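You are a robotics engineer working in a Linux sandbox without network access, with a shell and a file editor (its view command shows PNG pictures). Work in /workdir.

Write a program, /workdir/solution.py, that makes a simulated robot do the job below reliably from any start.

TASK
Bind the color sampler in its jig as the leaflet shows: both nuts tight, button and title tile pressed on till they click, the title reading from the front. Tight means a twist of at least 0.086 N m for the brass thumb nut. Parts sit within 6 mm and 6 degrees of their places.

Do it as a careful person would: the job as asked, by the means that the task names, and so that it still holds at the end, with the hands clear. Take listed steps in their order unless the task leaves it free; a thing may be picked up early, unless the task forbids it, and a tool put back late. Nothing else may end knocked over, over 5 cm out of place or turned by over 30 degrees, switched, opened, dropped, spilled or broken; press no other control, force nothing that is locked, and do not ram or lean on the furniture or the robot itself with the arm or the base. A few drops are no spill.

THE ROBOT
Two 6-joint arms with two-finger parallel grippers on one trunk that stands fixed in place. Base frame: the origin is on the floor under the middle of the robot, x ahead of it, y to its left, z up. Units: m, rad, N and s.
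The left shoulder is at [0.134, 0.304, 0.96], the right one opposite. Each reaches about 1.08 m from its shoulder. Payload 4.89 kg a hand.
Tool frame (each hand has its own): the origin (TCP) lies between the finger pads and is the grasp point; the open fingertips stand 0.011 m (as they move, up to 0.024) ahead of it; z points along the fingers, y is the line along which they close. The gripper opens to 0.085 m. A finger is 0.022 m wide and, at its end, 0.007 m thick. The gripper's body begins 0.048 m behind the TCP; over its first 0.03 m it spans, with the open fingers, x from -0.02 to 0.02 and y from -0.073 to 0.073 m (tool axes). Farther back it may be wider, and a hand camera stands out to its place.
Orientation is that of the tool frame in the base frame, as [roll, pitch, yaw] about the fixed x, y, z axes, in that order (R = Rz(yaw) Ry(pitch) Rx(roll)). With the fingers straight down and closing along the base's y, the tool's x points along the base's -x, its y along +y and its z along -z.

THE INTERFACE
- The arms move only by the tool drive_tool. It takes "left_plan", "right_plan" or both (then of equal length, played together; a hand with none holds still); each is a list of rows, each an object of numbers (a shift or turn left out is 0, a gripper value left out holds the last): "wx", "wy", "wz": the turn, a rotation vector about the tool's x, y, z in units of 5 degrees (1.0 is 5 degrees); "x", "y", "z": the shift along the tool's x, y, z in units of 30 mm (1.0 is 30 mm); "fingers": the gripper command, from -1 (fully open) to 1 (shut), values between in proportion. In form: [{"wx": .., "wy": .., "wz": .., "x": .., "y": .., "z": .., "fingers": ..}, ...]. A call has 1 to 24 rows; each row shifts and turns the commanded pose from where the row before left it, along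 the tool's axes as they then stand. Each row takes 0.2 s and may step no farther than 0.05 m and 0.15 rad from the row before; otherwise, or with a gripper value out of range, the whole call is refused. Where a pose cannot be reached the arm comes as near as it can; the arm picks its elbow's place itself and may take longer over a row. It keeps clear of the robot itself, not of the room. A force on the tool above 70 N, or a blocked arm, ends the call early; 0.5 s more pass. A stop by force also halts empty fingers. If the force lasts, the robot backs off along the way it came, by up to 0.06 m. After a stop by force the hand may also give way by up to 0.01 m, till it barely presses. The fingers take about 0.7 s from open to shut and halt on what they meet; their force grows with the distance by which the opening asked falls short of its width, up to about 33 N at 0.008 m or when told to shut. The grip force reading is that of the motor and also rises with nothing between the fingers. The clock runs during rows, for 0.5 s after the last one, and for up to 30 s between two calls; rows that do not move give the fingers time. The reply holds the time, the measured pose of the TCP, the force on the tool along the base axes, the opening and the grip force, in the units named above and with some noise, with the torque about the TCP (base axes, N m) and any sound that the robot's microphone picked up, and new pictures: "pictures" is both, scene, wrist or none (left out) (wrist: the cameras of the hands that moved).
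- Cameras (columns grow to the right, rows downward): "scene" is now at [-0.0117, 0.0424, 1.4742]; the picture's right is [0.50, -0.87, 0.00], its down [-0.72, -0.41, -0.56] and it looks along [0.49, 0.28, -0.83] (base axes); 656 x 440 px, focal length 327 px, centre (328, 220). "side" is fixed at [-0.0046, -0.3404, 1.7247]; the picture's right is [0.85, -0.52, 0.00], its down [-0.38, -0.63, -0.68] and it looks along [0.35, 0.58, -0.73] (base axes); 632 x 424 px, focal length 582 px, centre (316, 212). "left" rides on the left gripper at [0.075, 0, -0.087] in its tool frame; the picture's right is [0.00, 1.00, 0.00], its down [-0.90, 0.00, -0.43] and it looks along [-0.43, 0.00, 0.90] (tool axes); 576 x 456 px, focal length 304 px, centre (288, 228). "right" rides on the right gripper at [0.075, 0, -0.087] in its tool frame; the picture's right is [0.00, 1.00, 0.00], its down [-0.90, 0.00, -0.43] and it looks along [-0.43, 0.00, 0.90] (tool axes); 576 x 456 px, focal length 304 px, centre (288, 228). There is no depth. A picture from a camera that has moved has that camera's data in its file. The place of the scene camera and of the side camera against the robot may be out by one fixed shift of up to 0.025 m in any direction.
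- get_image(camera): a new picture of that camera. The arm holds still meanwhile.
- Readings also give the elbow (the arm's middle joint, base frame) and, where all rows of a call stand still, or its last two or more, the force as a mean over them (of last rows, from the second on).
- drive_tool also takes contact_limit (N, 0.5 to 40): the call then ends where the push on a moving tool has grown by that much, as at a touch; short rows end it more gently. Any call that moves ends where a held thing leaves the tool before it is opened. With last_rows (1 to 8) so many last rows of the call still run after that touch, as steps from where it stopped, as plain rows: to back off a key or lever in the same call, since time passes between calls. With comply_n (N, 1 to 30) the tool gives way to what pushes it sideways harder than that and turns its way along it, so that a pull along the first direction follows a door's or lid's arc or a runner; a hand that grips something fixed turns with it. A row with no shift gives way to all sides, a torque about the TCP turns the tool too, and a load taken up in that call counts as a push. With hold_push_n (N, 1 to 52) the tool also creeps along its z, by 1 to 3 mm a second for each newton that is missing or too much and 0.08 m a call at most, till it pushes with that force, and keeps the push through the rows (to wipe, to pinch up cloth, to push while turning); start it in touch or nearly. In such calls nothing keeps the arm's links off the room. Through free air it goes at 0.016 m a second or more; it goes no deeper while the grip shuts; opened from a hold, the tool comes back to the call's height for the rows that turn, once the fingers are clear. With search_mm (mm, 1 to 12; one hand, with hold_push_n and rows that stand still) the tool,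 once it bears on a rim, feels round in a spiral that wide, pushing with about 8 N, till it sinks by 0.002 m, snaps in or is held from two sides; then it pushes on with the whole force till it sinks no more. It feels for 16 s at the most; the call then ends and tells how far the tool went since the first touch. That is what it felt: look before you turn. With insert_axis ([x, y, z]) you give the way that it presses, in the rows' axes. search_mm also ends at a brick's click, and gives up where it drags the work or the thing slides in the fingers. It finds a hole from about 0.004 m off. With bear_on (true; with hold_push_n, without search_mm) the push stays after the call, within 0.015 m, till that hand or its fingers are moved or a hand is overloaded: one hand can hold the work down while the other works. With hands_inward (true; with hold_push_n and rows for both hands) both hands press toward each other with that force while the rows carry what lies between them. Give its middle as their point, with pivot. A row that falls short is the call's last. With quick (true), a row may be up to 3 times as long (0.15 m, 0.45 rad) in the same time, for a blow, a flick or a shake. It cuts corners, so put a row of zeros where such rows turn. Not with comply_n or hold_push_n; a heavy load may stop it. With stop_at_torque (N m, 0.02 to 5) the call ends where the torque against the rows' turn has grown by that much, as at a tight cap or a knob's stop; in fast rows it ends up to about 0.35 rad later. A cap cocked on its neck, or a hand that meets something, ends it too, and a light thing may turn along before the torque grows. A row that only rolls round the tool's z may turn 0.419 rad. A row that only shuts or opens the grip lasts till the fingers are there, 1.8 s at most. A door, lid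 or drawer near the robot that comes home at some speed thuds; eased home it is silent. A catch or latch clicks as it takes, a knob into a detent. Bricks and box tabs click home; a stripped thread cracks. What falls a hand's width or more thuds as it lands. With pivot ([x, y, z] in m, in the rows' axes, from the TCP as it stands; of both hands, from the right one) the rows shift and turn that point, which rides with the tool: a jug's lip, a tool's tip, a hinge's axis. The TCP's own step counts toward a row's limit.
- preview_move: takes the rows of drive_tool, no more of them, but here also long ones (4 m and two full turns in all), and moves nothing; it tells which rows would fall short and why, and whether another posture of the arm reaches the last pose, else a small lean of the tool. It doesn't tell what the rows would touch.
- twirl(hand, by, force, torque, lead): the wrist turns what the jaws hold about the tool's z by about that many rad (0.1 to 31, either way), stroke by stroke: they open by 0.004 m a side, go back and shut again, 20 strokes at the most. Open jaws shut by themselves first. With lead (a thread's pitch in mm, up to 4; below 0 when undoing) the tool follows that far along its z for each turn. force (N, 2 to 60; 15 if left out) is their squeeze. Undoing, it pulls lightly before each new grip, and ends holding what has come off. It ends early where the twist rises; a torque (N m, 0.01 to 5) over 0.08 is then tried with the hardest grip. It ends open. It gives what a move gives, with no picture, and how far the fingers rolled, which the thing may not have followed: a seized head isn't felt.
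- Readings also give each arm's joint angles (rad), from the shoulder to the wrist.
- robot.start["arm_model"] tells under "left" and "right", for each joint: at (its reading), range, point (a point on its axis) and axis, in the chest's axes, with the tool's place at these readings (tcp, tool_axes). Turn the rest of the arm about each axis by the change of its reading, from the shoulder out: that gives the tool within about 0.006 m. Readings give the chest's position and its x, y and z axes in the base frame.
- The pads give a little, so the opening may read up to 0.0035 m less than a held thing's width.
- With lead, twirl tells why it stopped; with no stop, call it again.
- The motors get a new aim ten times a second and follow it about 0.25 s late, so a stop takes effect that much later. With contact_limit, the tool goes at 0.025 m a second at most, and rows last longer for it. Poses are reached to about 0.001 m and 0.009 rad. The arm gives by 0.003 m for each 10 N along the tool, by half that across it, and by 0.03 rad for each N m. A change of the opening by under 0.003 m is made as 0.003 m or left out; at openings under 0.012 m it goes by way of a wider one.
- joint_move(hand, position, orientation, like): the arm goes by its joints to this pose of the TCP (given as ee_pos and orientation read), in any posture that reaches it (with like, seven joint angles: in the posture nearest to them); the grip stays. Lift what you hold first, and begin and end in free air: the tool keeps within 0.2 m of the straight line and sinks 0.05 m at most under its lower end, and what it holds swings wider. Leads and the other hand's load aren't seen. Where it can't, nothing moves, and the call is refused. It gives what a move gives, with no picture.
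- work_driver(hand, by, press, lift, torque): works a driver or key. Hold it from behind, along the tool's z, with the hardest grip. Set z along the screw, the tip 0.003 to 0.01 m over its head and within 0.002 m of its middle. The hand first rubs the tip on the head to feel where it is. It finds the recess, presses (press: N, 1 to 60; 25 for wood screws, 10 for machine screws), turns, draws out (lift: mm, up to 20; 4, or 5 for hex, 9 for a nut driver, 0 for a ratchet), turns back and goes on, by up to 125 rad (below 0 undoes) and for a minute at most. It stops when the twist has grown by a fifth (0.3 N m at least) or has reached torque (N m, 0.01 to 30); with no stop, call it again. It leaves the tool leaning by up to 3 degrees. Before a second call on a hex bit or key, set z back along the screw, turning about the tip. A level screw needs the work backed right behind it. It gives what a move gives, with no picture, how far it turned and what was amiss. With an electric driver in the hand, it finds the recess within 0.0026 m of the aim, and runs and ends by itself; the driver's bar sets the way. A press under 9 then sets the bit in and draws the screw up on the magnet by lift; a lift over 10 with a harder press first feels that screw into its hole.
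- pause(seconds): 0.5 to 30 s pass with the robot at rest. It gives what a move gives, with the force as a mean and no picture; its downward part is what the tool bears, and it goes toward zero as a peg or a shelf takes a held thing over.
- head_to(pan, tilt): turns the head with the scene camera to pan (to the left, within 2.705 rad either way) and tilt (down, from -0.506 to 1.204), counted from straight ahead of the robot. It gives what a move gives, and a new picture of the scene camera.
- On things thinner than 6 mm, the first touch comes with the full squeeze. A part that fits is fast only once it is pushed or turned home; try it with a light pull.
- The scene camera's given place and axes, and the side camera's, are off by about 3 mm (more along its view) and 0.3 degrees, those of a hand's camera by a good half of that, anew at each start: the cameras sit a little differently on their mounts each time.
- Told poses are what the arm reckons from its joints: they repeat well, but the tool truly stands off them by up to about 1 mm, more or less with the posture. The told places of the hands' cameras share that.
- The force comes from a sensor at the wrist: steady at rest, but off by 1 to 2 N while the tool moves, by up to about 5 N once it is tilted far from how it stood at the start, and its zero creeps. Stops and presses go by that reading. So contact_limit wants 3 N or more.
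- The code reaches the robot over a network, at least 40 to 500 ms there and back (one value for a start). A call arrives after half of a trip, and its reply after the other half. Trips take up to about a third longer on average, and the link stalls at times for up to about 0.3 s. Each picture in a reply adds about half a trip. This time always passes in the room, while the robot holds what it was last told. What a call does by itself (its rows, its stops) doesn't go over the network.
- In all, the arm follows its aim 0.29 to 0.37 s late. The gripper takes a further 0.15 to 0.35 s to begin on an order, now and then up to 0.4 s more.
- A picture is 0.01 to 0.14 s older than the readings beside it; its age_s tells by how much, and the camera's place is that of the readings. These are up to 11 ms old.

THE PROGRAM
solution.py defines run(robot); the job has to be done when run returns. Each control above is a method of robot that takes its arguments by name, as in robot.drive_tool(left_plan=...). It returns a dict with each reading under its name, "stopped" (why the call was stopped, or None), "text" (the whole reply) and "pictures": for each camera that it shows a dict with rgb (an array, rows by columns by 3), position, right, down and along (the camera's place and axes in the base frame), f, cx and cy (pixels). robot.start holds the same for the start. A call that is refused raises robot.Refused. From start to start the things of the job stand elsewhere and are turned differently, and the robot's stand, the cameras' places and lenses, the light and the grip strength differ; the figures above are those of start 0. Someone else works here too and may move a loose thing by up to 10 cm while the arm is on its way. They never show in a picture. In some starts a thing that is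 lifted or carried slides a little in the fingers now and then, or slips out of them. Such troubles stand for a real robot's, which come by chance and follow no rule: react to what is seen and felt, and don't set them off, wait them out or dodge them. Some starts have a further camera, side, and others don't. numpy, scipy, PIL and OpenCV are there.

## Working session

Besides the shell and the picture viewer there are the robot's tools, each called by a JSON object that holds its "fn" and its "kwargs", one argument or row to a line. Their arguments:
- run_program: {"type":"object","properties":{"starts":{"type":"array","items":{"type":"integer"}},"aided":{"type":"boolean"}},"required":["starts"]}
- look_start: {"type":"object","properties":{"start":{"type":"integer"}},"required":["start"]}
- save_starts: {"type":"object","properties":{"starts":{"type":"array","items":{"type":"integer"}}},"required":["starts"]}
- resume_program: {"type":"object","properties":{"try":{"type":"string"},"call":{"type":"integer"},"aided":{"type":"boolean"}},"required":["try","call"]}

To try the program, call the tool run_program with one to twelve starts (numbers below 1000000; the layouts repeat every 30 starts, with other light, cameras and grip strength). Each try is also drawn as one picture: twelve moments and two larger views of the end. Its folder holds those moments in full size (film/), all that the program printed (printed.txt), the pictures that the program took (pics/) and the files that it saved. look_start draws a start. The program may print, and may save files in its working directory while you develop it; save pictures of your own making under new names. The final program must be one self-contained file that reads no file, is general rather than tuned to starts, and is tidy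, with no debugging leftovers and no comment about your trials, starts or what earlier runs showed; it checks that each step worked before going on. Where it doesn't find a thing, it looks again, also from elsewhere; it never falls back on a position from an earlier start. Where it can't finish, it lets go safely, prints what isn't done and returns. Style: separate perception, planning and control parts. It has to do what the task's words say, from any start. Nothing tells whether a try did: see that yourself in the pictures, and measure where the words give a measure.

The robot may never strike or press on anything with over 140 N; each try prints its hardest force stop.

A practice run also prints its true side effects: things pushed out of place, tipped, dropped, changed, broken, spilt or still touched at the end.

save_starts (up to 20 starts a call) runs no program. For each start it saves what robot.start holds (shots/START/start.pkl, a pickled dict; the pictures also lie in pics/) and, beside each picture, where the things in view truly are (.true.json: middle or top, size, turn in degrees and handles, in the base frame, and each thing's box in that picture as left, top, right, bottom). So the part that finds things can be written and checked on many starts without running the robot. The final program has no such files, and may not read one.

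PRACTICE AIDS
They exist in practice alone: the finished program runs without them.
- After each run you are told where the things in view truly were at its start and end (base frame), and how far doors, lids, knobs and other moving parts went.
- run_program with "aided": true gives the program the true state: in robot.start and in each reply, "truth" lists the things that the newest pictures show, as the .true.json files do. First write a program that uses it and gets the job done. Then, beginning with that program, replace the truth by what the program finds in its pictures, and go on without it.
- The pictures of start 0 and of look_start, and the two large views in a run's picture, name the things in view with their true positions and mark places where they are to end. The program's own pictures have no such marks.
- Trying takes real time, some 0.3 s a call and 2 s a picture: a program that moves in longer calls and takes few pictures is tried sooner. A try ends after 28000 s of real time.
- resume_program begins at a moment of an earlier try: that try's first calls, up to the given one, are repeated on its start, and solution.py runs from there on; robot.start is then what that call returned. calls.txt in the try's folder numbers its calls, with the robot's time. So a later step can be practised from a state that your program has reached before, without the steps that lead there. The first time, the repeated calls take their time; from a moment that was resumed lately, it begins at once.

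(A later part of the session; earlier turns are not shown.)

```bash
cd /workdir && wc -l dev/src/*.py && cat dev/src/0_head.py dev/src/1_model.py dev/src/4_plan.py
```

```text
   84 dev/src/0_head.py
  172 dev/src/1_model.py
  173 dev/src/2_see.py
  207 dev/src/3_find.py
  170 dev/src/4_plan.py
  125 dev/src/5_hand.py
  496 dev/src/6_job.py
   10 dev/src/only1.py
    4 dev/src/shim.py
   75 dev/src/t1.py
   24 dev/src/t2.py
   30 dev/src/t3.py
   34 dev/src/t4.py
 1604 total
"""Binds the colour sampler in its jig with the left arm and its hand camera."""
from copy import copy
from dataclasses import dataclass
from functools import partial

import cv2
import numpy as np
from scipy.ndimage import gaussian_filter1d
from scipy.optimize import least_squares
from scipy.spatial.transform import Rotation
import pickle  #DBG
np.set_printoptions(precision=4, suppress=True, linewidth=170)  #DBG
def dbg(*a):  #DBG
    with open('log.txt', 'a') as f: print(*a, file=f)  #DBG
def keep(tag, obj):  #DBG
    with open('keep.pkl', 'ab') as f: pickle.dump((tag, obj), f)  #DBG

MM = 0.001
UP = np.array([0.0, 0.0, 1.0])
FINGERS_DOWN = np.diag([1.0, -1.0, -1.0])


# ======================================================================== geometry

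def turn(vector):
    return Rotation.from_rotvec(vector).as_matrix()


def wrap(angle):
    return (angle + np.pi) % (2 * np.pi) - np.pi


@dataclass
class Pose:
    """A frame: its origin p and its axes as the columns of R."""
    p: np.ndarray
    R: np.ndarray

    @staticmethod
    def level(p, heading):
        return Pose(np.array(p, float), turn(UP * heading))

    def __matmul__(self, other):
        return Pose(self.p + self.R @ other.p, self.R @ other.R)

    def inverse(self):
        return Pose(-self.R.T @ self.p, self.R.T)

    def apply(self, points):
        return np.asarray(points, float) @ self.R.T + self.p

    def shifted(self, shift):
        return Pose(self.p + shift, self.R)

    def at_height(self, z):
        return Pose(np.array([self.p[0], self.p[1], z]), self.R)

    def nudged(self, change):
        """Shifted along and turned about its own axes by the six numbers of change."""
        return self @ Pose(np.asarray(change[:3], float), turn(change[3:6]))

    @property
    def heading(self):
        """The turn about the vertical that is left when the lean is taken out."""
        return self.split()[0]

    @property
    def lean(self):
        return float(np.linalg.norm(self.split()[1]))

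    def split(self):
        """The heading, and the level rotation vector that leans the frame off the vertical."""
        axis = self.R[:, 2] * np.sign(self.R[2, 2])
        hinge = np.cross(UP, axis)
        size = np.linalg.norm(hinge)
        lean = hinge * (np.arctan2(size, axis[2]) / size if size > 1e-9 else 1.0)
        ahead = turn(-lean) @ self.R[:, 0]
        return float(np.arctan2(ahead[1], ahead[0])), lean
    def __repr__(self): return f'<{(self.p*1e3).round(2)} h{np.degrees(self.heading):.2f} lean{np.degrees(self.split()[1][:2]).round(2)}>'  #DBG


def tool_pose(p, heading, lean=(0.0, 0.0, 0.0)):
    """Fingers down, with the camera's side of the hand towards the heading."""
    return Pose(np.array(p, float), turn(lean) @ turn(UP * heading) @ FINGERS_DOWN)


# ======================================================================== the kit, the room and the hand

TABLE_Z = 0.74
RACK_HEIGHT = 13.5 * MM
PLATE = 3 * MM
PLATE_LENGTH, PLATE_WIDTH, SPACER_LENGTH = 160 * MM, 58 * MM, 24 * MM
HOLE_ALONG, HOLE_ACROSS, HOLE_RADIUS = 68 * MM, 19 * MM, 3 * MM
JIG_HEIGHT = 12 * MM
POST_HEIGHT = 44 * MM
STUD_ALONG, STUD_HEIGHT, TRIM_RISE = -58 * MM, 6 * MM, 1.5 * MM
THREAD_PITCH_MM, TIGHT_TORQUE = 1.0, 0.14

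# The room round the jig: the bench's extent, and the space taken by the leaflet, which leans back.
BENCH_LOW, BENCH_HIGH = np.array([-0.22, -0.42]), np.array([0.19, 0.42])
LEAFLET_FOOT, LEAFLET_SLOPE, LEAFLET_HEIGHT, LEAFLET_SIDES = 0.106, 0.55, 0.27, (-0.255, 0.215)
WALL_SIDES = (-0.43, 0.45)

SHOULDER = np.array([0.134, 0.304])
WRIST_MARGIN = np.radians(8)
LEVEL_ENOUGH = np.radians(3.5)
FULL_OPENING, GRIP_DEPTH = 85 * MM, 4 * MM
CAMERA_ON_TOOL = Pose(np.array([75.0, 0.0, -86.3]) * MM, turn([0, -0.4445, 0]) @ turn(UP * np.pi / 2))


def tip_reach(opening):
    """How far the fingertips stand ahead of the TCP at this opening."""
    return np.interp(opening / MM, [0, 21, 32, 58, 68, 85], [25.0, 25.3, 24.4, 20.8, 17.9, 12.1]) * MM


def hand_hull(opening):
    """Points on the outside of the fingers, the gripper's body and the camera, in the tool's frame."""
    half, tip = opening / 2, tip_reach(opening)
    sections = [(11 * MM, half + 8 * MM, tip), (11 * MM, half + 12 * MM, tip - 20 * MM),
                (20 * MM, half + 32 * MM, tip - 40 * MM), (20 * MM, 73 * MM, -48 * MM), (45 * MM, 45 * MM, -100 * MM)]
    points = [(a * x, b * y, z) for x, y, z in sections for a in (-1, 0, 1) for b in (-1, 1)]
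    return np.array(points + [(100 * MM, y, -75 * MM) for y in (-25 * MM, 25 * MM)])


@dataclass
class Outline:
    """Points on a part's edges, the outward normal there and how far a wall goes down from each."""
    points: np.ndarray
    normals: np.ndarray
    walls: np.ndarray

    def __add__(self, other):
        return Outline(np.vstack([self.points, other.points]), np.vstack([self.normals, other.normals]),
                       np.concatenate([self.walls, other.walls]))

    def with_foot(self):
        """Adds the lower edges of the walls, which bound the part where a wall faces the camera."""
        return self + Outline(self.points - self.walls[:, None] * UP, self.normals, -self.walls)


def edge(start, end, wall, spacing=2 * MM):
    """A straight edge with the material on its left."""
    start, end = np.array(start, float), np.array(end, float)
    length = np.linalg.norm(end - start)
    count = int(length / spacing) if length > 3 * MM else 0
    along = np.linspace(1.5 * MM, length - 1.5 * MM, count)[:, None] / length
    normal = np.cross(end - start, UP) / length
    return Outline(start + along * (end - start), np.tile(normal, (count, 1)), np.full(count, wall))


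def rectangle(length, width, wall, centre=(0, 0, 0), spacing=2 * MM):
    corners = [np.add(centre, (a * length / 2, b * width / 2, 0)) for a, b in ((1, -1), (1, 1), (-1, 1), (-1, -1))]
    edges = [edge(corners[i], corners[(i + 1) % 4], wall, spacing) for i in range(4)]
    return sum(edges[1:], edges[0])


def circle(radius, wall, centre=(0, 0, 0), hole=False, count=20):
    angles = np.linspace(0, 2 * np.pi, count, endpoint=False)
    out = np.column_stack([np.cos(angles), np.sin(angles), np.zeros(count)])
    return Outline(np.array(centre) + radius * out, -out if hole else out, np.full(count, wall))


def holes(along):
    left, right = (circle(HOLE_RADIUS, PLATE, (along, side * HOLE_ACROSS, 0), hole=True) for side in (1, -1))
    return left + right


def leaf_outline():
    return rectangle(PLATE_LENGTH, PLATE_WIDTH, PLATE) + holes(HOLE_ALONG)


def cover_outline():
    frame = rectangle(51 * MM, 37.2 * MM, 0.0, (0, 0, 1.5 * MM))
    return leaf_outline() + frame + circle(2.5 * MM, 4 * MM, (STUD_ALONG, 0, 4 * MM))


def tile_outline():
    body = rectangle(46 * MM, 32 * MM, 7.5 * MM, (0, 0, -0.5 * MM), 1.5 * MM).with_foot()
    border = rectangle(40.3 * MM, 26.3 * MM, 0.0, spacing=1.5 * MM)
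    return body + border + rectangle(27.6 * MM, 1.8 * MM, 0.0, (0, 8.1 * MM, 0), 1.5 * MM)


def jig_outline():
    """The jig's frame lies in the middle of the back cover's top, with x towards the posts."""
    outline = rectangle(220 * MM, 100 * MM, 8 * MM, (0, 0, -4 * MM), 4 * MM)
    x, y, gap = 80.5 * MM, 29.5 * MM, 21 * MM
    for s in (1, -1):
        outline += edge((s * x, s * y, 0), (s * x, -s * y, 0), 0.0, 2.5 * MM)
        outline += edge((-s * x, s * y, 0), (-s * gap, s * y, 0), 0.0, 2.5 * MM)
        outline += edge((s * gap, s * y, 0), (s * x, s * y, 0), 0.0, 2.5 * MM)
    return outline


@dataclass(eq=False)
class Kind:
    """A kind of part. Its frame lies in the middle of its top; the fingers close along its y."""
    name: str
    colour: str
    length: float
    width: float
    height: float
    outline: Outline
    hole_along: float = None
    round: bool = False

    @property
    def plate(self):
        return self.hole_along is not None

    @property
    def long(self):
        return self.length == PLATE_LENGTH

    def distance(self, x, y):
        """How far points of the part's frame lie outside its footprint."""
        if self.round:
            return np.hypot(x, y) - self.width / 2
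        return np.maximum(np.abs(x) - self.length / 2, np.abs(y) - self.width / 2)

    def corners(self):
        return np.array([(a * self.length / 2, b * self.width / 2, z)
                         for a in (1, -1) for b in (1, -1) for z in (0, -self.height)])


def leaf(name, colour, outline=leaf_outline()):
    return Kind(name, colour, PLATE_LENGTH, PLATE_WIDTH, PLATE, outline, HOLE_ALONG)


JIG = Kind('jig', 'wood', 220 * MM, 100 * MM, JIG_HEIGHT, jig_outline())
SPACER = Kind('spacer', 'cream', SPACER_LENGTH, PLATE_WIDTH, PLATE,
              rectangle(SPACER_LENGTH, PLATE_WIDTH, PLATE) + holes(0.0), 0.0)
COVER = leaf('front cover', 'black', cover_outline())
NUT = Kind('nut', 'gold', 14 * MM, 14 * MM, 11 * MM,
           circle(7 * MM, 11 * MM, count=40).with_foot() + circle(2.5 * MM, 0.0, hole=True), round=True)
BUTTON = Kind('button', 'teal', 22 * MM, 22 * MM, 8 * MM, circle(10.85 * MM, 8 * MM, count=48).with_foot(), round=True)
TILE = Kind('title tile', 'cream', 46 * MM, 32 * MM, 8 * MM, tile_outline())

# What the leaflet shows on the back cover, from the bottom up.
STACK = [leaf('blue leaf', 'blue'), SPACER, leaf('green leaf', 'green'), SPACER, leaf('yellow leaf', 'gold'), SPACER,
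         leaf('orange leaf', 'orange'), SPACER, leaf('red leaf', 'red'), SPACER, COVER]

# Mean and spread of log(red / green), log(blue / green) and log(brightness), with the bench as the white balance.
BENCH_COLOUR = np.array([-0.19, 0.07, 4.54])
COLOURS = {
    'table': ((-0.19, 0.07, 4.35), (0.05, 0.05, 0.40)),
    'shade': ((-0.31, -0.02, 4.05), (0.07, 0.07, 0.30)),
    'black': ((-0.13, -0.04, 3.65), (0.07, 0.05, 0.32)),
    'cream': ((-0.03, -0.14, 4.90), (0.05, 0.05, 0.35)),
    'wood': ((0.13, -0.34, 4.50), (0.05, 0.07, 0.50)),
    'gold': ((0.11, -0.88, 4.20), (0.07, 0.27, 0.50)),
    'orange': ((0.50, -0.85, 4.40), (0.12, 0.22, 0.40)),
    'red': ((0.80, -0.30, 3.80), (0.24, 0.18, 0.35)),
    'green': ((-0.57, -0.68, 4.30), (0.15, 0.18, 0.40)),
    'blue': ((-0.50, 0.50, 3.90), (0.12, 0.12, 0.35)),
    'teal': ((-1.18, 0.00, 4.30), (0.25, 0.08, 0.35)),
}


# ======================================================================== planning

def bearing(place):
    dx, dy = place[:2] - SHOULDER
    return np.arctan2(dy, dx)


def wound(pose):
    """The pose's heading, counted so that no turn between two such headings meets the wrist's stop."""
    return bearing(pose.p) + (pose.heading - bearing(pose.p)) % (2 * np.pi)


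def wrist_room(pose):
    """How far the pose's heading is from the one at which the wrist meets its stop."""
    return abs(wrap(pose.heading - bearing(pose.p)))


def within_wrist(pose):
    """The pose, turned about the vertical as little as keeps the wrist off its stop."""
    lack = max(0.0, WRIST_MARGIN - wrist_room(pose)) * np.sign(wrap(pose.heading - bearing(pose.p)))
    return Pose(pose.p, turn(UP * lack) @ pose.R)


def survey_pose(x, y):
    """High over the bench, with the camera on the robot's side and tipped to look ahead."""
    return tool_pose([x, y, TABLE_Z + 0.26], np.pi, (0.0, -0.2, 0.0))


def roll_of(part):
    """The angle by which the part rises along its y."""
    return float(np.arcsin(part.R[2, 1]))


@dataclass
class Grip:
    """The tool's pose for taking a part, the part's width between the fingers and their opening on the way down."""
    pose: Pose
    width: float
    opening: float


class Bench:
    """The measured jig, and the places, ways and grips that follow from it."""

    def __init__(self, jig):
        self.jig = jig
        self.table_z = jig.p[2] - JIG_HEIGHT
        self.travel_z = self.table_z + 97 * MM
        self.low, self.high = jig.p[:2] + BENCH_LOW, jig.p[:2] + BENCH_HIGH

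    def seat(self, kind, level):
        return self.jig.nudged([HOLE_ALONG - kind.hole_along, 0, (level + 1) * PLATE, 0, 0, 0])

    def post_tip(self, side):
        return self.jig.apply([HOLE_ALONG, side * HOLE_ACROSS, POST_HEIGHT])

    def post_corners(self, side, radius):
        return self.post_tip(side) + [(x, y, z) for x in (-radius, radius) for y in (-radius, radius)
                                      for z in (2 * MM, -12 * MM)]

    def leaflet_corners(self):
        return [(self.jig.p[0] + LEAFLET_FOOT + 10 * MM + LEAFLET_SLOPE * z, self.jig.p[1] + y, self.table_z + z)
                for y in LEAFLET_SIDES for z in (0.0, LEAFLET_HEIGHT)]

    def surveys(self, round_):
        """Places from which the whole bench is seen; they differ from one round to the next."""
        x, y = self.jig.p[:2]
        if round_ % 2 == 0:
            return [survey_pose(x - 0.07, y + side) for side in (0.0, -0.26, 0.26)]
        return [survey_pose(x - 0.11, y + side) for side in (0.32, 0.13, -0.13, -0.32)]

    def clearance(self, pose, opening):
        """How far the hand keeps from the leaflet, the walls and the finished stack."""
        points = pose.apply(hand_hull(opening))
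        x, y, z = (points - [*self.jig.p[:2], self.table_z]).T
        leaflet = np.max([LEAFLET_FOOT + LEAFLET_SLOPE * z - x, LEAFLET_SIDES[0] - y, y - LEAFLET_SIDES[1]], axis=0)
        along, across, up = self.jig.inverse().apply(points).T
        stack = np.maximum(COVER.distance(along, across), up - POST_HEIGHT)
        return float(min(leaflet.min(), stack.min(), (y - WALL_SIDES[0]).min(), (WALL_SIDES[1] - y).min()))

    def look_pose(self, part, along=0.0, across=0.0):
        """Over a point of the part, or as near to that as leaves the hand room."""
        place = Pose.level(part.p, part.heading).apply([along, across, 0])
        pose = within_wrist(tool_pose(place, part.heading).at_height(self.travel_z))
        for _ in range(20):
            if self.clearance(pose, FULL_OPENING) > 8 * MM:
                break
            inward = (self.jig.p - [0.15, 0, 0] - pose.p) * [1, 1, 0]
            pose = within_wrist(pose.shifted(inward / np.linalg.norm(inward) * 8 * MM))
        return pose

    def look_poses(self, kind, part):
        """Two views that together give the depth: one from straight over the part or its holes, one from aside."""
        if kind.long:
            aside = np.sign(part.R[:2, 1] @ (self.jig.p - [0.05, 0, 0] - part.p)[:2])
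            return [self.look_pose(part), self.look_pose(part, across=aside * 40 * MM)]
        return [self.look_pose(part, along=-60 * MM), self.look_pose(part)]

    def route(self, start, goal):
        """Up, across along a lane well short of the leaflet, and down."""
        lane = self.jig.p[0] + 50 * MM
        first, last = (pose.at_height(max(pose.p[2], self.travel_z)) for pose in (start, goal))
        way = [first]
        if np.linalg.norm((first.p - last.p)[:2]) > 70 * MM or abs(wound(first) - wound(last)) > 0.5:
            way += [within_wrist(pose.shifted([lane - pose.p[0], 0, 0])) for pose in (first, last) if pose.p[0] > lane]
        return way + [last, goal]

    def plate_grip(self, kind, part):
        """Across the plate's middle with the tips well under it. For a leaning plate the tool rolls only slightly."""
        frame = part.nudged([0, 0, 0, np.clip(roll_of(part), -0.1, 0.1) - roll_of(part), 0, 0])
        _, across, up = (frame.inverse() @ part).apply(kind.corners()).T
        width = np.ptp(across)
        middle = [0.0, (across.min() + across.max()) / 2, up.min() - GRIP_DEPTH + tip_reach(width)]
        on_table = part.apply(kind.corners())[:, 2].min() < self.table_z + 5 * MM
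        return Grip(within_wrist(frame @ Pose(np.array(middle), FINGERS_DOWN)), width,
                    width + (8 if on_table else 12) * MM)

    def small_grip(self, kind, part, obstacles):
        """The grip whose fingers come down on the freest ground; obstacles tells how taken points are."""
        if kind.round:
            headings = self.jig.heading + np.arange(24) * np.pi / 12
        else:
            headings = part.heading + np.array([0, np.pi])
        height = part.p[2] - kind.height + 3 * MM + tip_reach(kind.width)
        shifts = np.array([0, 0.5, -0.5, 1, -1]) * min(0.4 * kind.length, 8 * MM)
        options = []
        for heading in headings:
            for shift in shifts:
                for play in (12 * MM, 6 * MM):
                    pose = tool_pose(Pose.level(part.p, heading).apply([shift, 0, 0]), heading).at_height(height)
                    opening = kind.width + play
                    ground = grid((-12.5 * MM, kind.width / 2 + 3 * MM), (12.6 * MM, opening / 2 + 11 * MM), 1 * MM, 0.0)
                    ground = pose.apply(np.vstack([ground, ground * [1, -1, 1]]))
                    cost = (60 * obstacles(ground).mean() + abs(shift) / (5 * MM) + (12 * MM - play) / (5 * MM)
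                            + 0.2 * abs(wrap(heading - self.jig.heading)) + 100 * (wrist_room(pose) < WRIST_MARGIN)
                            + max(0.0, 5 * MM - self.clearance(pose, opening)) / MM)
                    options.append((cost, Grip(pose, kind.width, opening)))
        dbg('grips', [(round(c, 2), g.pose, g.opening) for c, g in sorted(options, key=lambda option: option[0])[:3]])  #DBG
        return min(options, key=lambda option: option[0])[1]

    def ground_obstacles(self, view, palette):
        """A function that tells for a grid of points how likely something stands on the table there."""
        def obstacles(points):
            points = points * [1, 1, 0] + UP * (self.table_z + 4 * MM)
            free, shown = chart(view, palette.share(view, 'table', 'shade', 'black'), points)
            along, across, _ = np.moveaxis(self.jig.inverse().apply(points), -1, 0)
            return np.where(JIG.distance(along, across) < 0, 1.0, np.where(shown, np.clip(1 - 2 * free, 0, 1), 0.1))
        return obstacles


@dataclass
class Leaning:
    """A plate that leans on a rack: the point where it crosses the rack's edge, the level way onto the rack,
    how far it overhangs that edge, and how far it has to go to lie safely."""
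    pivot: np.ndarray
    uphill: np.ndarray
    overhang: float
    way: float

    @staticmethod
    def of(kind, part):
        roll = roll_of(part)
        side = np.sign(roll)
        overhang = max(0.0, PLATE_WIDTH - RACK_HEIGHT / np.sin(abs(roll)))
        uphill = part.R[:, 1] * [side, side, 0]
        inset = (26 if kind.long else 13) * MM
        return Leaning(part.apply([0, side * (PLATE_WIDTH / 2 - overhang), -PLATE]), uphill / np.linalg.norm(uphill),
                       overhang, PLATE_WIDTH / 2 - overhang + inset)
```

```bash
cd /workdir && cat dev/src/5_hand.py
```

```text
# ======================================================================== control: the arm

class Hand:
    """The left arm, its gripper and its camera. Poses are in the frame of the camera's told places."""

    def __init__(self, robot):
        self.robot = robot
        self.mount = np.zeros(6)
        self.fingers = -1.0
        self.offset = View(robot.start['pictures']['left']).tool.p - np.array(robot.start['left_ee_pos'])
        self.aim = None
        self.clicked = False
        self._note(robot.start)

    def _note(self, reply):
        """Takes in a reply. The next move starts from the measured place and the commanded attitude."""
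        self.stopped = reply['stopped'] or ''
        self.pose = Pose(np.array(reply['left_ee_pos']) + self.offset,
                         Rotation.from_euler('xyz', reply['left_orientation']).as_matrix())
        self.opening = reply['left_gripper_width']
        heard = [line for line in reply['text'].splitlines() if 'heard' in line]
        self.clicked |= any('snap' in line or 'click' in line for line in heard)
        follows = self.aim is not None and Rotation.from_matrix(self.pose.R @ self.aim.R.T).magnitude() < 0.02
        self.aim = Pose(self.pose.p, self.aim.R if follows else self.pose.R)
        self.t = reply['t']  #DBG
        dbg(f"    t{reply['t']:.1f}", self.pose, 'F', reply['left_force'], reply['left_ft_torque'], 'w', self.opening, reply['left_finger_force'], (reply['stopped'] or '')[:200].replace('the force on the tool changed by as much as was asked; the commanded pose now lies on the row\'s line, as far along as the tool got', 'touch'), *[l for l in reply['text'].splitlines() if not l.startswith(('left_','right_','t:','chest','head','truth','left joints','stopped'))])  #DBG

    def _call(self, control, **arguments):
        try:
            self._note(control(**arguments))
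        except self.robot.Refused as refusal:
            self.stopped, self.aim = f'refused: {refusal}', self.pose
            dbg('REFUSED', refusal)  #DBG

    def _row(self, start, end):
        step = start.inverse() @ end
        x, y, z = step.p / (30 * MM)
        wx, wy, wz = Rotation.from_matrix(step.R).as_rotvec() / np.radians(5)
        row = dict(x=x, y=y, z=z, wx=wx, wy=wy, wz=wz, fingers=self.fingers)
        return {key: float(value) for key, value in row.items()}

    @staticmethod
    def _between(start, end, step):
        h0, h1, lean0, lean1 = wound(start), wound(end), start.split()[1], end.split()[1]
        swing = abs(h1 - h0) + np.linalg.norm(lean1 - lean0)
        count = int(np.ceil(max(np.linalg.norm(end.p - start.p) / step, swing / 0.14) - 1e-6))
        return [tool_pose(start.p + (end.p - start.p) * t, h0 + (h1 - h0) * t, lean0 + (lean1 - lean0) * t)
                for t in np.linspace(0, 1, count + 1)[1:]]

    def _drive(self, poses, **options):
        """Sends the poses as rows; tells whether all of them were played."""
        last = self.aim
        for first in range(0, len(poses), 24):
            batch = poses[first:first + 24]
            rows = [self._row(a, b) for a, b in zip([last] + batch, batch)]
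            last = self.aim = batch[-1]
            dbg(f'  drive n{len(rows)}', last, options or '')  #DBG
            self._call(self.robot.drive_tool, left_plan=rows, **options)
            if self.stopped:
                return False
        return True

    def move(self, *goals, step=40 * MM, **options):
        """Goes through the goals in straight lines and comes to rest; tells whether it got to the last."""
        for _ in range(3):
            poses, start = [], self.aim
            for goal in goals:
                poses += self._between(start, goal, step)
                start = goal
            if not self._drive(poses + [start] * 3, **options):
                return False
            if np.linalg.norm(self.pose.p - start.p) < 2.5 * MM:
                return True
            goals = goals[-1:]
        return False

    def sink(self, depth, limit, step=1.5 * MM):
        """Goes straight down until a touch of limit newtons; tells whether the way was free."""
        poses = self._between(self.aim, self.aim.shifted(-UP * max(depth, 0.0)), step)
        return self._drive(poses, contact_limit=limit)

    def settle(self, point, target, tolerance=0.3 * MM):
        """Brings a point of the tool's frame over the target, always from one side, as the joints stick."""
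        for gain in (1.0, 0.6, 0.5, 0.5, 0.5):
            miss = (target - self.pose.apply(point)) * [1, 1, 0]
            dbg('   miss', miss * 1e3)  #DBG
            if np.linalg.norm(miss) < tolerance:
                return
            goal = self.aim.shifted(miss * gain)
            if not self._drive([goal.shifted(np.array([2.5, 2.5, 0]) * MM)] * 3 + [goal] * 4):
                return

    def circle(self, radius, push):
        """Circles twice about where it stands while it pushes down."""
        radii = radius * np.minimum(1.0, np.minimum(np.arange(1, 23) / 4, np.arange(21, -1, -1) / 2))
        angles = np.arange(22) * np.pi / 4.5
        shifts = radii[:, None] * np.column_stack([np.cos(angles), np.sin(angles), np.zeros(22)])
        self._drive([self.aim.shifted(shift) for shift in shifts], hold_push_n=push)

    def drag(self, shift, push):
        self._drive(self._between(self.aim, self.aim.shifted(shift), 2.5 * MM), hold_push_n=push)

    def push(self, force):
        self._drive([self.aim] * 8, hold_push_n=force)

    def set_opening(self, opening):
        fingers = float(np.clip(1 - 2 * opening / FULL_OPENING, -1, 1))
        if fingers != self.fingers:
            self.fingers = fingers
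            self._drive([self.aim] * 5)

    def twirl(self, torque):
        """Turns a nut on for a while; tells whether the twist rose to the torque."""
        dbg('  twirl')  #DBG
        self._call(self.robot.twirl, hand='left', by=31, lead=THREAD_PITCH_MM, torque=torque)
        self.fingers = float(1 - 2 * self.opening / FULL_OPENING)
        return 'rose to the torque' in self.stopped

    def look(self, holding=False):
        reply = self.robot.get_image(camera='left')
        keep('view', (reply['pictures']['left'], self.pose.p, self.pose.R, self.opening, self.mount, reply.get('truth')))  #DBG
        self.shots = getattr(self, 'shots', -1) + 1; dbg('  view', self.shots)  #DBG
        return View(reply['pictures']['left'], self.mount, self.opening + (6 * MM if holding else 0.0))
```

```bash
cd /workdir && cat dev/src/6_job.py
```

```text
# ======================================================================== control: the job

class Setback(Exception):
    """A try went wrong; the step can be tried again."""


@dataclass
class Load:
    """The part in the fingers: its pose in the tool's frame, and the tool's pose where it was taken."""
    kind: Kind
    held: Pose
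    origin: Pose


class Binder:
    """Finds, takes and fits the parts, and checks each step."""

    def __init__(self, robot):
        self.hand = Hand(robot)
        self.bench = self.palette = self.cover = self.load = None
        self.overviews = []
        self.surveys_made = 0
        self.fitted = []

    # ---------------------------------------------------------------- moving

    def check_load(self):
        if self.load and ('left the tool' in self.hand.stopped or self.hand.opening < 0.75 * self.load.kind.width):
            name, self.load = self.load.kind.name, None
            raise Setback(f'the {name} slipped out of the fingers')

    def move(self, *goals, step=40 * MM, **options):
        arrived = self.hand.move(*goals, step=min(step, 25 * MM) if self.load else step, **options)
        self.check_load()
        if not arrived:
            raise Setback(f'the arm fell short ({self.hand.stopped})')

    def ease(self, goal):
        """A short move among the parts, which any touch ends."""
        self.move(goal, step=4 * MM, contact_limit=8)

    def go(self, goal):
        *way, above, _ = self.bench.route(self.hand.aim, goal)
        self.move(*way, above)
        if above.p[2] - goal.p[2] > 1 * MM:
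            self.ease(goal)

    def rise(self):
        if self.hand.pose.p[2] < self.bench.travel_z - 3 * MM:
            self.move(self.hand.aim.at_height(self.bench.travel_z), step=12 * MM)

    def sink(self, depth, limit=3):
        free = self.hand.sink(depth, limit)
        self.check_load()
        return free

    def touch(self, point, heading, height):
        """Comes down on a point with the fingertips shut, feeling its way from this height above it."""
        self.hand.set_opening(0.0)
        self.go(within_wrist(tool_pose(point + UP * (tip_reach(0.0) + height), heading)))
        if self.sink(height + 5 * MM):
            raise Setback('the fingertips met nothing')

    def release(self):
        kind, self.load = self.load.kind, None
        self.hand.set_opening(kind.width + 12 * MM)

    # ---------------------------------------------------------------- finding

    def find_jig(self):
        """Finds the jig, feels its height, and measures its place together with the camera's seat."""
        hand = self.hand
        for y in SHOULDER[1] + np.array([0.03, 0.2, -0.15]):
            self.move(survey_pose(0.42, y))
            view = hand.look()
            self.palette = Palette(view, (0.28, y - 0.25), (0.6, y + 0.25))
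            sightings = search(view, self.palette, JIG, (0.3, y - 0.25), (0.65, y + 0.25), TABLE_Z + 8 * MM, 0.55)
            if sightings:
                break
        else:
            raise Setback('the jig is not in sight')
        jig = sightings[0].pose.at_height(TABLE_Z + JIG_HEIGHT)
        views = []
        for *place, quarters in ((0, -30, 118, 1), (20, 0, 118, 2), (-40, 0, 118, 0), (68, 0, 85, 0), (0, 0, 80, 0)):
            self.move(tool_pose(jig.apply(np.array(place) * MM), jig.heading + quarters * np.pi / 2))
            views.append(hand.look())
        hand.set_opening(20 * MM)
        self.ease(hand.aim.at_height(jig.p[2] + tip_reach(hand.opening) + 8 * MM))
        touched = not hand.sink(14 * MM, 4, 1 * MM)
        jig = jig.at_height(hand.pose.p[2] - tip_reach(hand.opening))
        self.move(hand.aim.shifted(UP * 60 * MM))
        hand.set_opening(FULL_OPENING)
        hand.mount, fit = calibrate(views, jig)
        jig = max(fit.pose, end_for_end(fit.pose), key=partial(post_evidence, views, self.palette))
        dbg('JIG', sightings[0].pose, sightings[0].score, 'mount', hand.mount * 1e3, fit, 'posts', post_evidence(views, self.palette, jig))  #DBG
        if not touched or fit.support < 0.6 or post_evidence(views, self.palette, jig) < 0.15:
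            raise Setback('the jig could not be measured')
        self.bench = Bench(jig)

    def look_from(self, pose):
        """A picture from there, without the leaflet's drawings."""
        self.go(pose)
        if self.hand.opening < 60 * MM:
            self.hand.set_opening(FULL_OPENING)
        view = self.hand.look()
        view.hide(self.bench.leaflet_corners())
        return view

    def survey(self):
        self.hand.set_opening(FULL_OPENING)
        self.overviews = [self.look_from(pose) for pose in self.bench.surveys(self.surveys_made)]
        self.surveys_made += 1

    def is_fitted(self, kind, part):
        """Tells whether this is the back cover or a part that has been fitted already."""
        if kind is COVER and not self.fitted:
            return np.linalg.norm(part.p - self.bench.jig.p) < 10 * MM
        return any(other is kind and np.linalg.norm(part.p - pose.p) < 4 * MM for other, pose in self.fitted)

    def sightings(self, kind):
        """The likely places of a part in the overviews, the surest and the nearest to the jig first."""
        bench, found = self.bench, []
        z = bench.table_z + kind.height + (RACK_HEIGHT if kind.plate else 0.0)
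        for view in self.overviews:
            if kind is NUT:
                for side in (1, -1):
                    view.hide(bench.post_corners(side, 5 * MM))
            found += search(view, self.palette, kind, bench.low, bench.high, z)
        found.sort(key=lambda seen: 2 * np.linalg.norm(seen.pose.p - bench.jig.p) - seen.score)
        best = max((seen.score for seen in found), default=0.0)
        distinct = []
        for seen in found:
            if seen.score > 0.6 * best and all(np.linalg.norm(seen.pose.p - other.pose.p) > 15 * MM for other in distinct):
                distinct.append(seen)
        dbg('sightings', kind.name, [(s.pose, round(s.score, 2)) for s in distinct])  #DBG
        return distinct[:5]

    def inspect(self, kind, part):
        """Measures a sighted part from close by. Gives its pose and the view from above, or None."""
        bench = self.bench
        if abs(wrap(part.heading - bench.jig.heading)) > np.pi / 2:
            part = end_for_end(part)
        for _ in range(3):
            first, second = bench.look_poses(kind, part)
            views = [self.look_from(first)]
            sightings = search(views[0], self.palette, kind, part.p - 35 * MM, part.p + 35 * MM, part.p[2], 0.15)
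            if not sightings:
                return None
            views.append(self.look_from(second))
            fit = measure(views, self.palette, kind, sightings[0], bench.table_z)
            known = recognised(views, self.palette, kind, fit)
            dbg('INSPECT', kind.name, round(sightings[0].score, 2), fit, known)  #DBG
            found = fit.pose if known else sightings[0].pose
            if not (known and kind.long) and abs(wrap(found.heading - part.heading)) > np.pi / 2:
                found = found if known and kind is TILE else end_for_end(found)
            turned = kind.long and abs(wrap(found.heading - part.heading)) > 0.4
            if not turned and np.linalg.norm((found.p - part.p)[:2]) < 20 * MM:
                found = Pose.level(found.p, found.heading) if found.lean < LEVEL_ENOUGH else found
                return (found, views[0]) if known and not self.is_fitted(kind, found) else None
            part = found
        return None

    def locate(self, kind):
        for round_ in range(3):
            if round_ or not self.overviews:
                self.survey()
            for sighting in self.sightings(kind):
                found = self.inspect(kind, sighting.pose)
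                if found:
                    return found
        raise Setback(f'no {kind.name} was found')

    def seen_at(self, kind, place):
        """The pose of the part that stands at or near this place, or None."""
        views = [self.look_from(pose) for pose in self.bench.look_poses(kind, place)]
        tilt = 0.03 if kind.plate else 0.0
        guesses = [place.shifted(UP * rise * MM) for rise in (0, 3, 6)]
        fit = best_fit(views, kind, guesses, [2 * MM, 2 * MM, 3 * MM, tilt, tilt, 0.03], (4, 3, 2, 1.5))
        known = recognised(views, self.palette, kind, fit)
        dbg('SEEN', kind.name, fit, known, 'off', (fit.pose.p - place.p) * 1e3)  #DBG
        return fit.pose if known and np.linalg.norm((fit.pose.p - place.p)[:2]) < 4 * MM else None

    # ---------------------------------------------------------------- taking

    def close_on(self, kind, grip):
        """Goes down round the part and shuts the fingers in two stages, as their tips reach farther while closing."""
        hand, narrow = self.hand, grip.width + 4 * MM
        growth = tip_reach(narrow) - tip_reach(grip.opening)
        if not hand.sink(hand.pose.p[2] - grip.pose.p[2], 4) and growth > 1 * MM:
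            hand.move(hand.aim.shifted(UP * growth))
        if grip.opening - narrow > 3 * MM:
            hand.set_opening(narrow)
        if hand.pose.p[2] - grip.pose.p[2] > 1.2 * MM:
            hand.sink(hand.pose.p[2] - grip.pose.p[2], 4, 0.8 * MM)
        hand.set_opening(0.0)
        if abs(hand.opening - grip.width) > 2 * MM + 0.05 * grip.width:
            hand.set_opening(grip.opening)
            raise Setback(f'the fingers missed the {kind.name}')

    def take(self, kind, part, grip):
        """Comes down on a measured part, makes sure that it is still there, and grips it."""
        hand = self.hand
        hand.set_opening(grip.opening)
        top = part.apply(kind.corners())[:, 2].max()
        self.go(grip.pose.at_height(top + tip_reach(grip.opening) + 8 * MM))
        fit = fit_outline([hand.look()], kind.outline, part, [2 * MM, 2 * MM, 0.3 * MM, 0, 0, 0.02 * (not kind.round)],
                          (4, 2, 1.5))
        shift = (fit.pose.p - part.p) * [1, 1, 0]
        dbg('HOVER', fit, shift * 1e3)  #DBG
        if fit.support < 0.5 or np.linalg.norm(shift) > 3 * MM:
            raise Setback(f'the {kind.name} is no longer where it was')
        hand.settle(np.zeros(3), grip.pose.p + shift, 1 * MM)
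        self.close_on(kind, grip)
        held = hand.pose.inverse() @ fit.pose
        squared = tool_pose([held.p[0], 0.0, held.p[2]], np.pi * round(held.heading / np.pi), held.split()[1])
        self.load = Load(kind, squared, hand.pose)
        dbg('HELD', held, squared)  #DBG
        for view in self.overviews:
            view.hide(part.apply(kind.corners() * 1.1))

    def lay_flat(self, kind, part):
        """Brings a leaning plate flat onto its rack and tells about where it then lies.

        Fingers would slip off a steep plate's edges, so that one is tipped by its overhang and drawn on."""
        leaning = Leaning.of(kind, part)
        shift = leaning.uphill * leaning.way
        if leaning.overhang > 12 * MM:
            point = leaning.pivot + leaning.uphill * leaning.overhang / 2 + UP * PLATE
            self.touch(point, part.heading, part.apply(kind.corners())[:, 2].max() - point[2] + 6 * MM)
            self.hand.drag(shift, 4)
        else:
            self.take(kind, part, self.bench.plate_grip(kind, part))
            lifted = self.hand.aim.shifted(UP * (RACK_HEIGHT + 7 * MM))
            self.move(lifted, step=8 * MM)
            self.ease(lifted.shifted(shift))
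            self.sink(RACK_HEIGHT + 7 * MM)
            self.release()
        self.rise()
        return Pose.level(part.p + shift, part.heading).at_height(self.bench.table_z + RACK_HEIGHT + PLATE)

    def pick(self, kind):
        part, view = self.locate(kind)
        for tries in range(4):
            if abs(roll_of(part)) < 0.12:
                break
            found = tries < 3 and self.inspect(kind, self.lay_flat(kind, part))
            if not found:
                raise Setback(f'the {kind.name} could not be laid flat')
            part = found[0]
        if kind.plate:
            self.take(kind, part, self.bench.plate_grip(kind, part))
        else:
            self.take(kind, part, self.bench.small_grip(kind, part, self.bench.ground_obstacles(view, self.palette)))
        self.rise()

    def watch_load(self):
        """Measures the part in the fingers anew; tells how far it had moved."""
        load = self.load
        fit = measure_held(self.hand.look(holding=True), load.kind, load.held)
        dbg('WATCH', fit)  #DBG
        if fit.support < 0.45:
            raise Setback(f'the {load.kind.name} cannot be made out in the fingers')
        moved = np.linalg.norm(fit.pose.apply(load.kind.corners()) - load.held.apply(load.kind.corners()), axis=1).max()
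        load.held = fit.pose
        return moved

    def underside(self, along=0.0):
        """The point of the held part's underside that is to meet its place, in the tool's frame."""
        return self.load.held.apply([along, 0, -self.load.kind.height])

    def height_over(self, z, along=0.0):
        return self.hand.pose.apply(self.underside(along))[2] - z

    def hover(self, goal, along=0.0):
        """Brings the held part to the goal, looking at how it sits in the fingers before and after."""
        load, hand = self.load, self.hand

        def tool():
            if load.kind.round:
                return tool_pose(goal.p - tool_pose(np.zeros(3), goal.heading).apply(load.held.p), goal.heading)
            return goal @ load.held.inverse()

        if np.linalg.norm((hand.pose.p - tool().p)[:2]) > 10 * MM:
            self.go(tool().at_height(max(self.bench.travel_z, tool().p[2] + 8 * MM)))
        else:
            self.move(hand.aim.at_height(tool().p[2] + 5 * MM), step=8 * MM)
        self.watch_load()
        for _ in range(3):
            self.ease(tool())
            hand.settle(self.underside(along), goal.apply([along, 0, -load.kind.height]))
            self.check_load()
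            if self.watch_load() < 0.6 * MM:
                return

    def lower(self, z, beyond, limit, along=0.0):
        """Lowers the held part below z, by beyond at most, circling where it catches; tells whether it got there."""
        for radius in (0.8, 1.2, 1.6, 1.0, None):
            self.sink(self.height_over(z - beyond, along), limit)
            dbg('GAP', self.height_over(z, along) * 1e3)  #DBG
            if radius and self.height_over(z, along) > 0:
                self.hand.circle(radius * MM, 3)
                self.check_load()
                self.watch_load()
            else:
                return self.height_over(z, along) <= 0

    def put_back(self):
        """Sets the part in the fingers down where it was taken."""
        self.rise()
        self.go(self.load.origin.shifted(UP * 15 * MM))
        self.sink(15 * MM, 4)
        self.release()

    # ---------------------------------------------------------------- fitting

    def thread(self, seat):
        """Lowers the held plate over the posts to its seat and lets it go."""
        kind, tips, floor = self.load.kind, self.bench.post_tip(0)[2], seat.p[2] - PLATE
        along = kind.hole_along
        for _ in range(3):
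            self.hover(seat.at_height(tips + PLATE + 3 * MM), along)
            if self.lower(tips - 3.5 * MM, 1.5 * MM, 3, along):
                self.lower(floor + GRIP_DEPTH + 1.5 * MM, 1.2 * MM, 4 if kind.long else 6, along)
            if self.height_over(floor, along) < GRIP_DEPTH + 4 * MM:
                self.sink(self.height_over(floor, along) - 0.8 * MM)
                dbg('FLOOR', self.height_over(floor, along) * 1e3)  #DBG
                self.release()
                self.rise()
                return
        raise Setback(f'the {kind.name} did not go over the posts')

    def tamp(self, kind, part):
        """Works a plate that hangs on the posts down them, with the fingertips between the posts."""
        self.touch(part.apply([kind.hole_along, 0, 0]), part.heading + np.pi / 2, 6 * MM)
        self.hand.circle(1 * MM, 5)
        self.rise()

    def stack(self, kind, level, tries):
        seat = self.bench.seat(kind, level)

        def proud(part):
            return part.apply([kind.hole_along, 0, 0])[2] - seat.p[2]

        placed = self.seen_at(kind, seat) if tries else None
        if not placed:
            self.pick(kind)
            self.thread(seat)
            placed = self.seen_at(kind, seat)
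        if placed and proud(placed) > 2 * MM:
            self.tamp(kind, placed)
            placed = self.seen_at(kind, seat)
        if not placed or proud(placed) > (2 if tries < 2 else 4.5) * MM:
            raise Setback(f'the {kind.name} is not down on the stack')
        self.cover = placed
        self.fitted.append((kind, placed))

    def nut_seat(self, side):
        return Pose.level(self.bench.post_tip(side), self.bench.jig.heading).at_height(self.cover.p[2] + NUT.height)

    def start_nut(self, side):
        """Sets the held nut on the post's tip."""
        tip = self.bench.post_tip(side)[2]
        for _ in range(3):
            self.hover(self.nut_seat(side).at_height(tip + NUT.height + 3 * MM))
            if self.lower(tip - 3 * MM, 3 * MM, 3):
                self.release()
                return
        raise Setback('the nut did not go on the post')

    def tighten(self, side):
        """Turns the nut on the post until the twist has risen."""
        hand, seat = self.hand, self.nut_seat(side)
        grip = tool_pose(seat.p + UP * (tip_reach(NUT.width) - 5 * MM), seat.heading)
        for _ in range(6):
            hand.set_opening(NUT.width + 12 * MM)
            if np.linalg.norm(hand.pose.p - grip.p) > 15 * MM:
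                self.go(grip.shifted(UP * 15 * MM))
            self.ease(grip)
            hand.settle(np.zeros(3), grip.p, 0.4 * MM)
            if hand.twirl(TIGHT_TORQUE):
                hand.set_opening(NUT.width + 12 * MM)
                self.rise()
                return
        raise Setback('the nut does not get tight')

    def screw_on(self, side, tries):
        seat = self.nut_seat(side)
        if not (tries and self.seen_at(NUT, seat)):
            self.pick(NUT)
            self.start_nut(side)
        self.tighten(side)
        placed = self.seen_at(NUT, seat)
        if placed is None or placed.p[2] - seat.p[2] > 2.5 * MM:
            raise Setback('the nut is not down on the cover')
        self.fitted.append((NUT, placed))

    def retighten(self, side, tries):
        self.tighten(side)

    def press(self):
        """Pushes harder and harder until the click is heard."""
        for force in (6, 12, 18, 24, 30, 36):
            if self.hand.clicked:
                break
            self.hand.push(force)
        return self.hand.clicked

    def set_on(self, seat):
        """Lowers the held trim onto its catch, presses it and lets it go."""
        bottom = seat.p[2] - self.load.kind.height
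        for _ in range(3):
            self.hover(seat.shifted(UP * (STUD_HEIGHT + 3 * MM)))
            if self.lower(bottom + 3 * MM, 3 * MM, 4):
                self.press()
                self.release()
                self.rise()
                return
        raise Setback(f'the {self.load.kind.name} did not find its catch')

    def press_on(self, kind, along, tries):
        hand = self.hand
        hand.clicked &= tries > 0
        self.cover = self.seen_at(COVER, self.cover) or self.cover
        seat = Pose.level(self.cover.apply([along, 0, TRIM_RISE + kind.height]), self.cover.heading)
        if seat.R[0, 1] > 0:
            seat = end_for_end(seat)
        placed = self.seen_at(kind, seat) if tries else None
        if not hand.clicked and (not placed or tries % 2 == 0):
            self.pick(kind)
            self.set_on(seat)
            placed = self.seen_at(kind, seat)
        if placed and not hand.clicked:
            self.touch(placed.p, self.cover.heading, 8 * MM)
            if not self.press():
                hand.circle(1 * MM, 8)
                self.press()
            self.rise()
            placed = self.seen_at(kind, seat)
        if not (placed and hand.clicked):
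            raise Setback(f'the {kind.name} has not clicked into its place')
        self.fitted.append((kind, placed))

    # ---------------------------------------------------------------- the whole job

    def steps(self):
        yield 'find the jig', lambda tries: self.find_jig()
        for level, kind in enumerate(STACK):
            yield f'stack the {kind.name}', partial(self.stack, kind, level)
        for side, name in ((1, 'first'), (-1, 'second')):
            yield f'screw on the {name} nut', partial(self.screw_on, side)
        yield 'make sure of the first nut', partial(self.retighten, 1)
        yield 'press on the button', partial(self.press_on, BUTTON, STUD_ALONG)
        yield 'press on the title tile', partial(self.press_on, TILE, 0.0)

    def recover(self):
        """Empties the hand and lifts it; whatever was seen before may have moved."""
        self.overviews = []
        try:
            if self.load:
                self.put_back()
        except Setback as setback:
            print(f'While putting a part back: {setback}.')
        if self.load:
            self.sink(0.1, 4)
            self.release()
        if self.hand.opening < 5 * MM:
            self.hand.set_opening(20 * MM)
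        self.hand.move(self.hand.aim.at_height(max(self.hand.pose.p[2], TABLE_Z + 0.1)), step=12 * MM)

    def attempt(self, name, step):
        for tries in range(6):
            dbg('=====', name, tries)  #DBG
            try:
                step(tries)
                return True
            except Setback as setback:
                print(f'Trying to {name}: {setback}.')
                dbg('SETBACK', name, setback, 't', self.hand.t)  #DBG
                self.recover()
        return False

    def withdraw(self):
        if self.bench:
            self.hand.move(*self.bench.route(self.hand.aim, self.bench.surveys(0)[0]))


def run(robot):
    binder = Binder(robot)
    steps = list(binder.steps())
    steps = globals().get('ONLY', lambda b, s: s)(binder, steps)  #DBG
    while steps and binder.attempt(*steps[0]):
        steps.pop(0)
    binder.withdraw()
    print('Not done: ' + '; '.join(name for name, _ in steps) if steps else 'The sampler is bound.')
```

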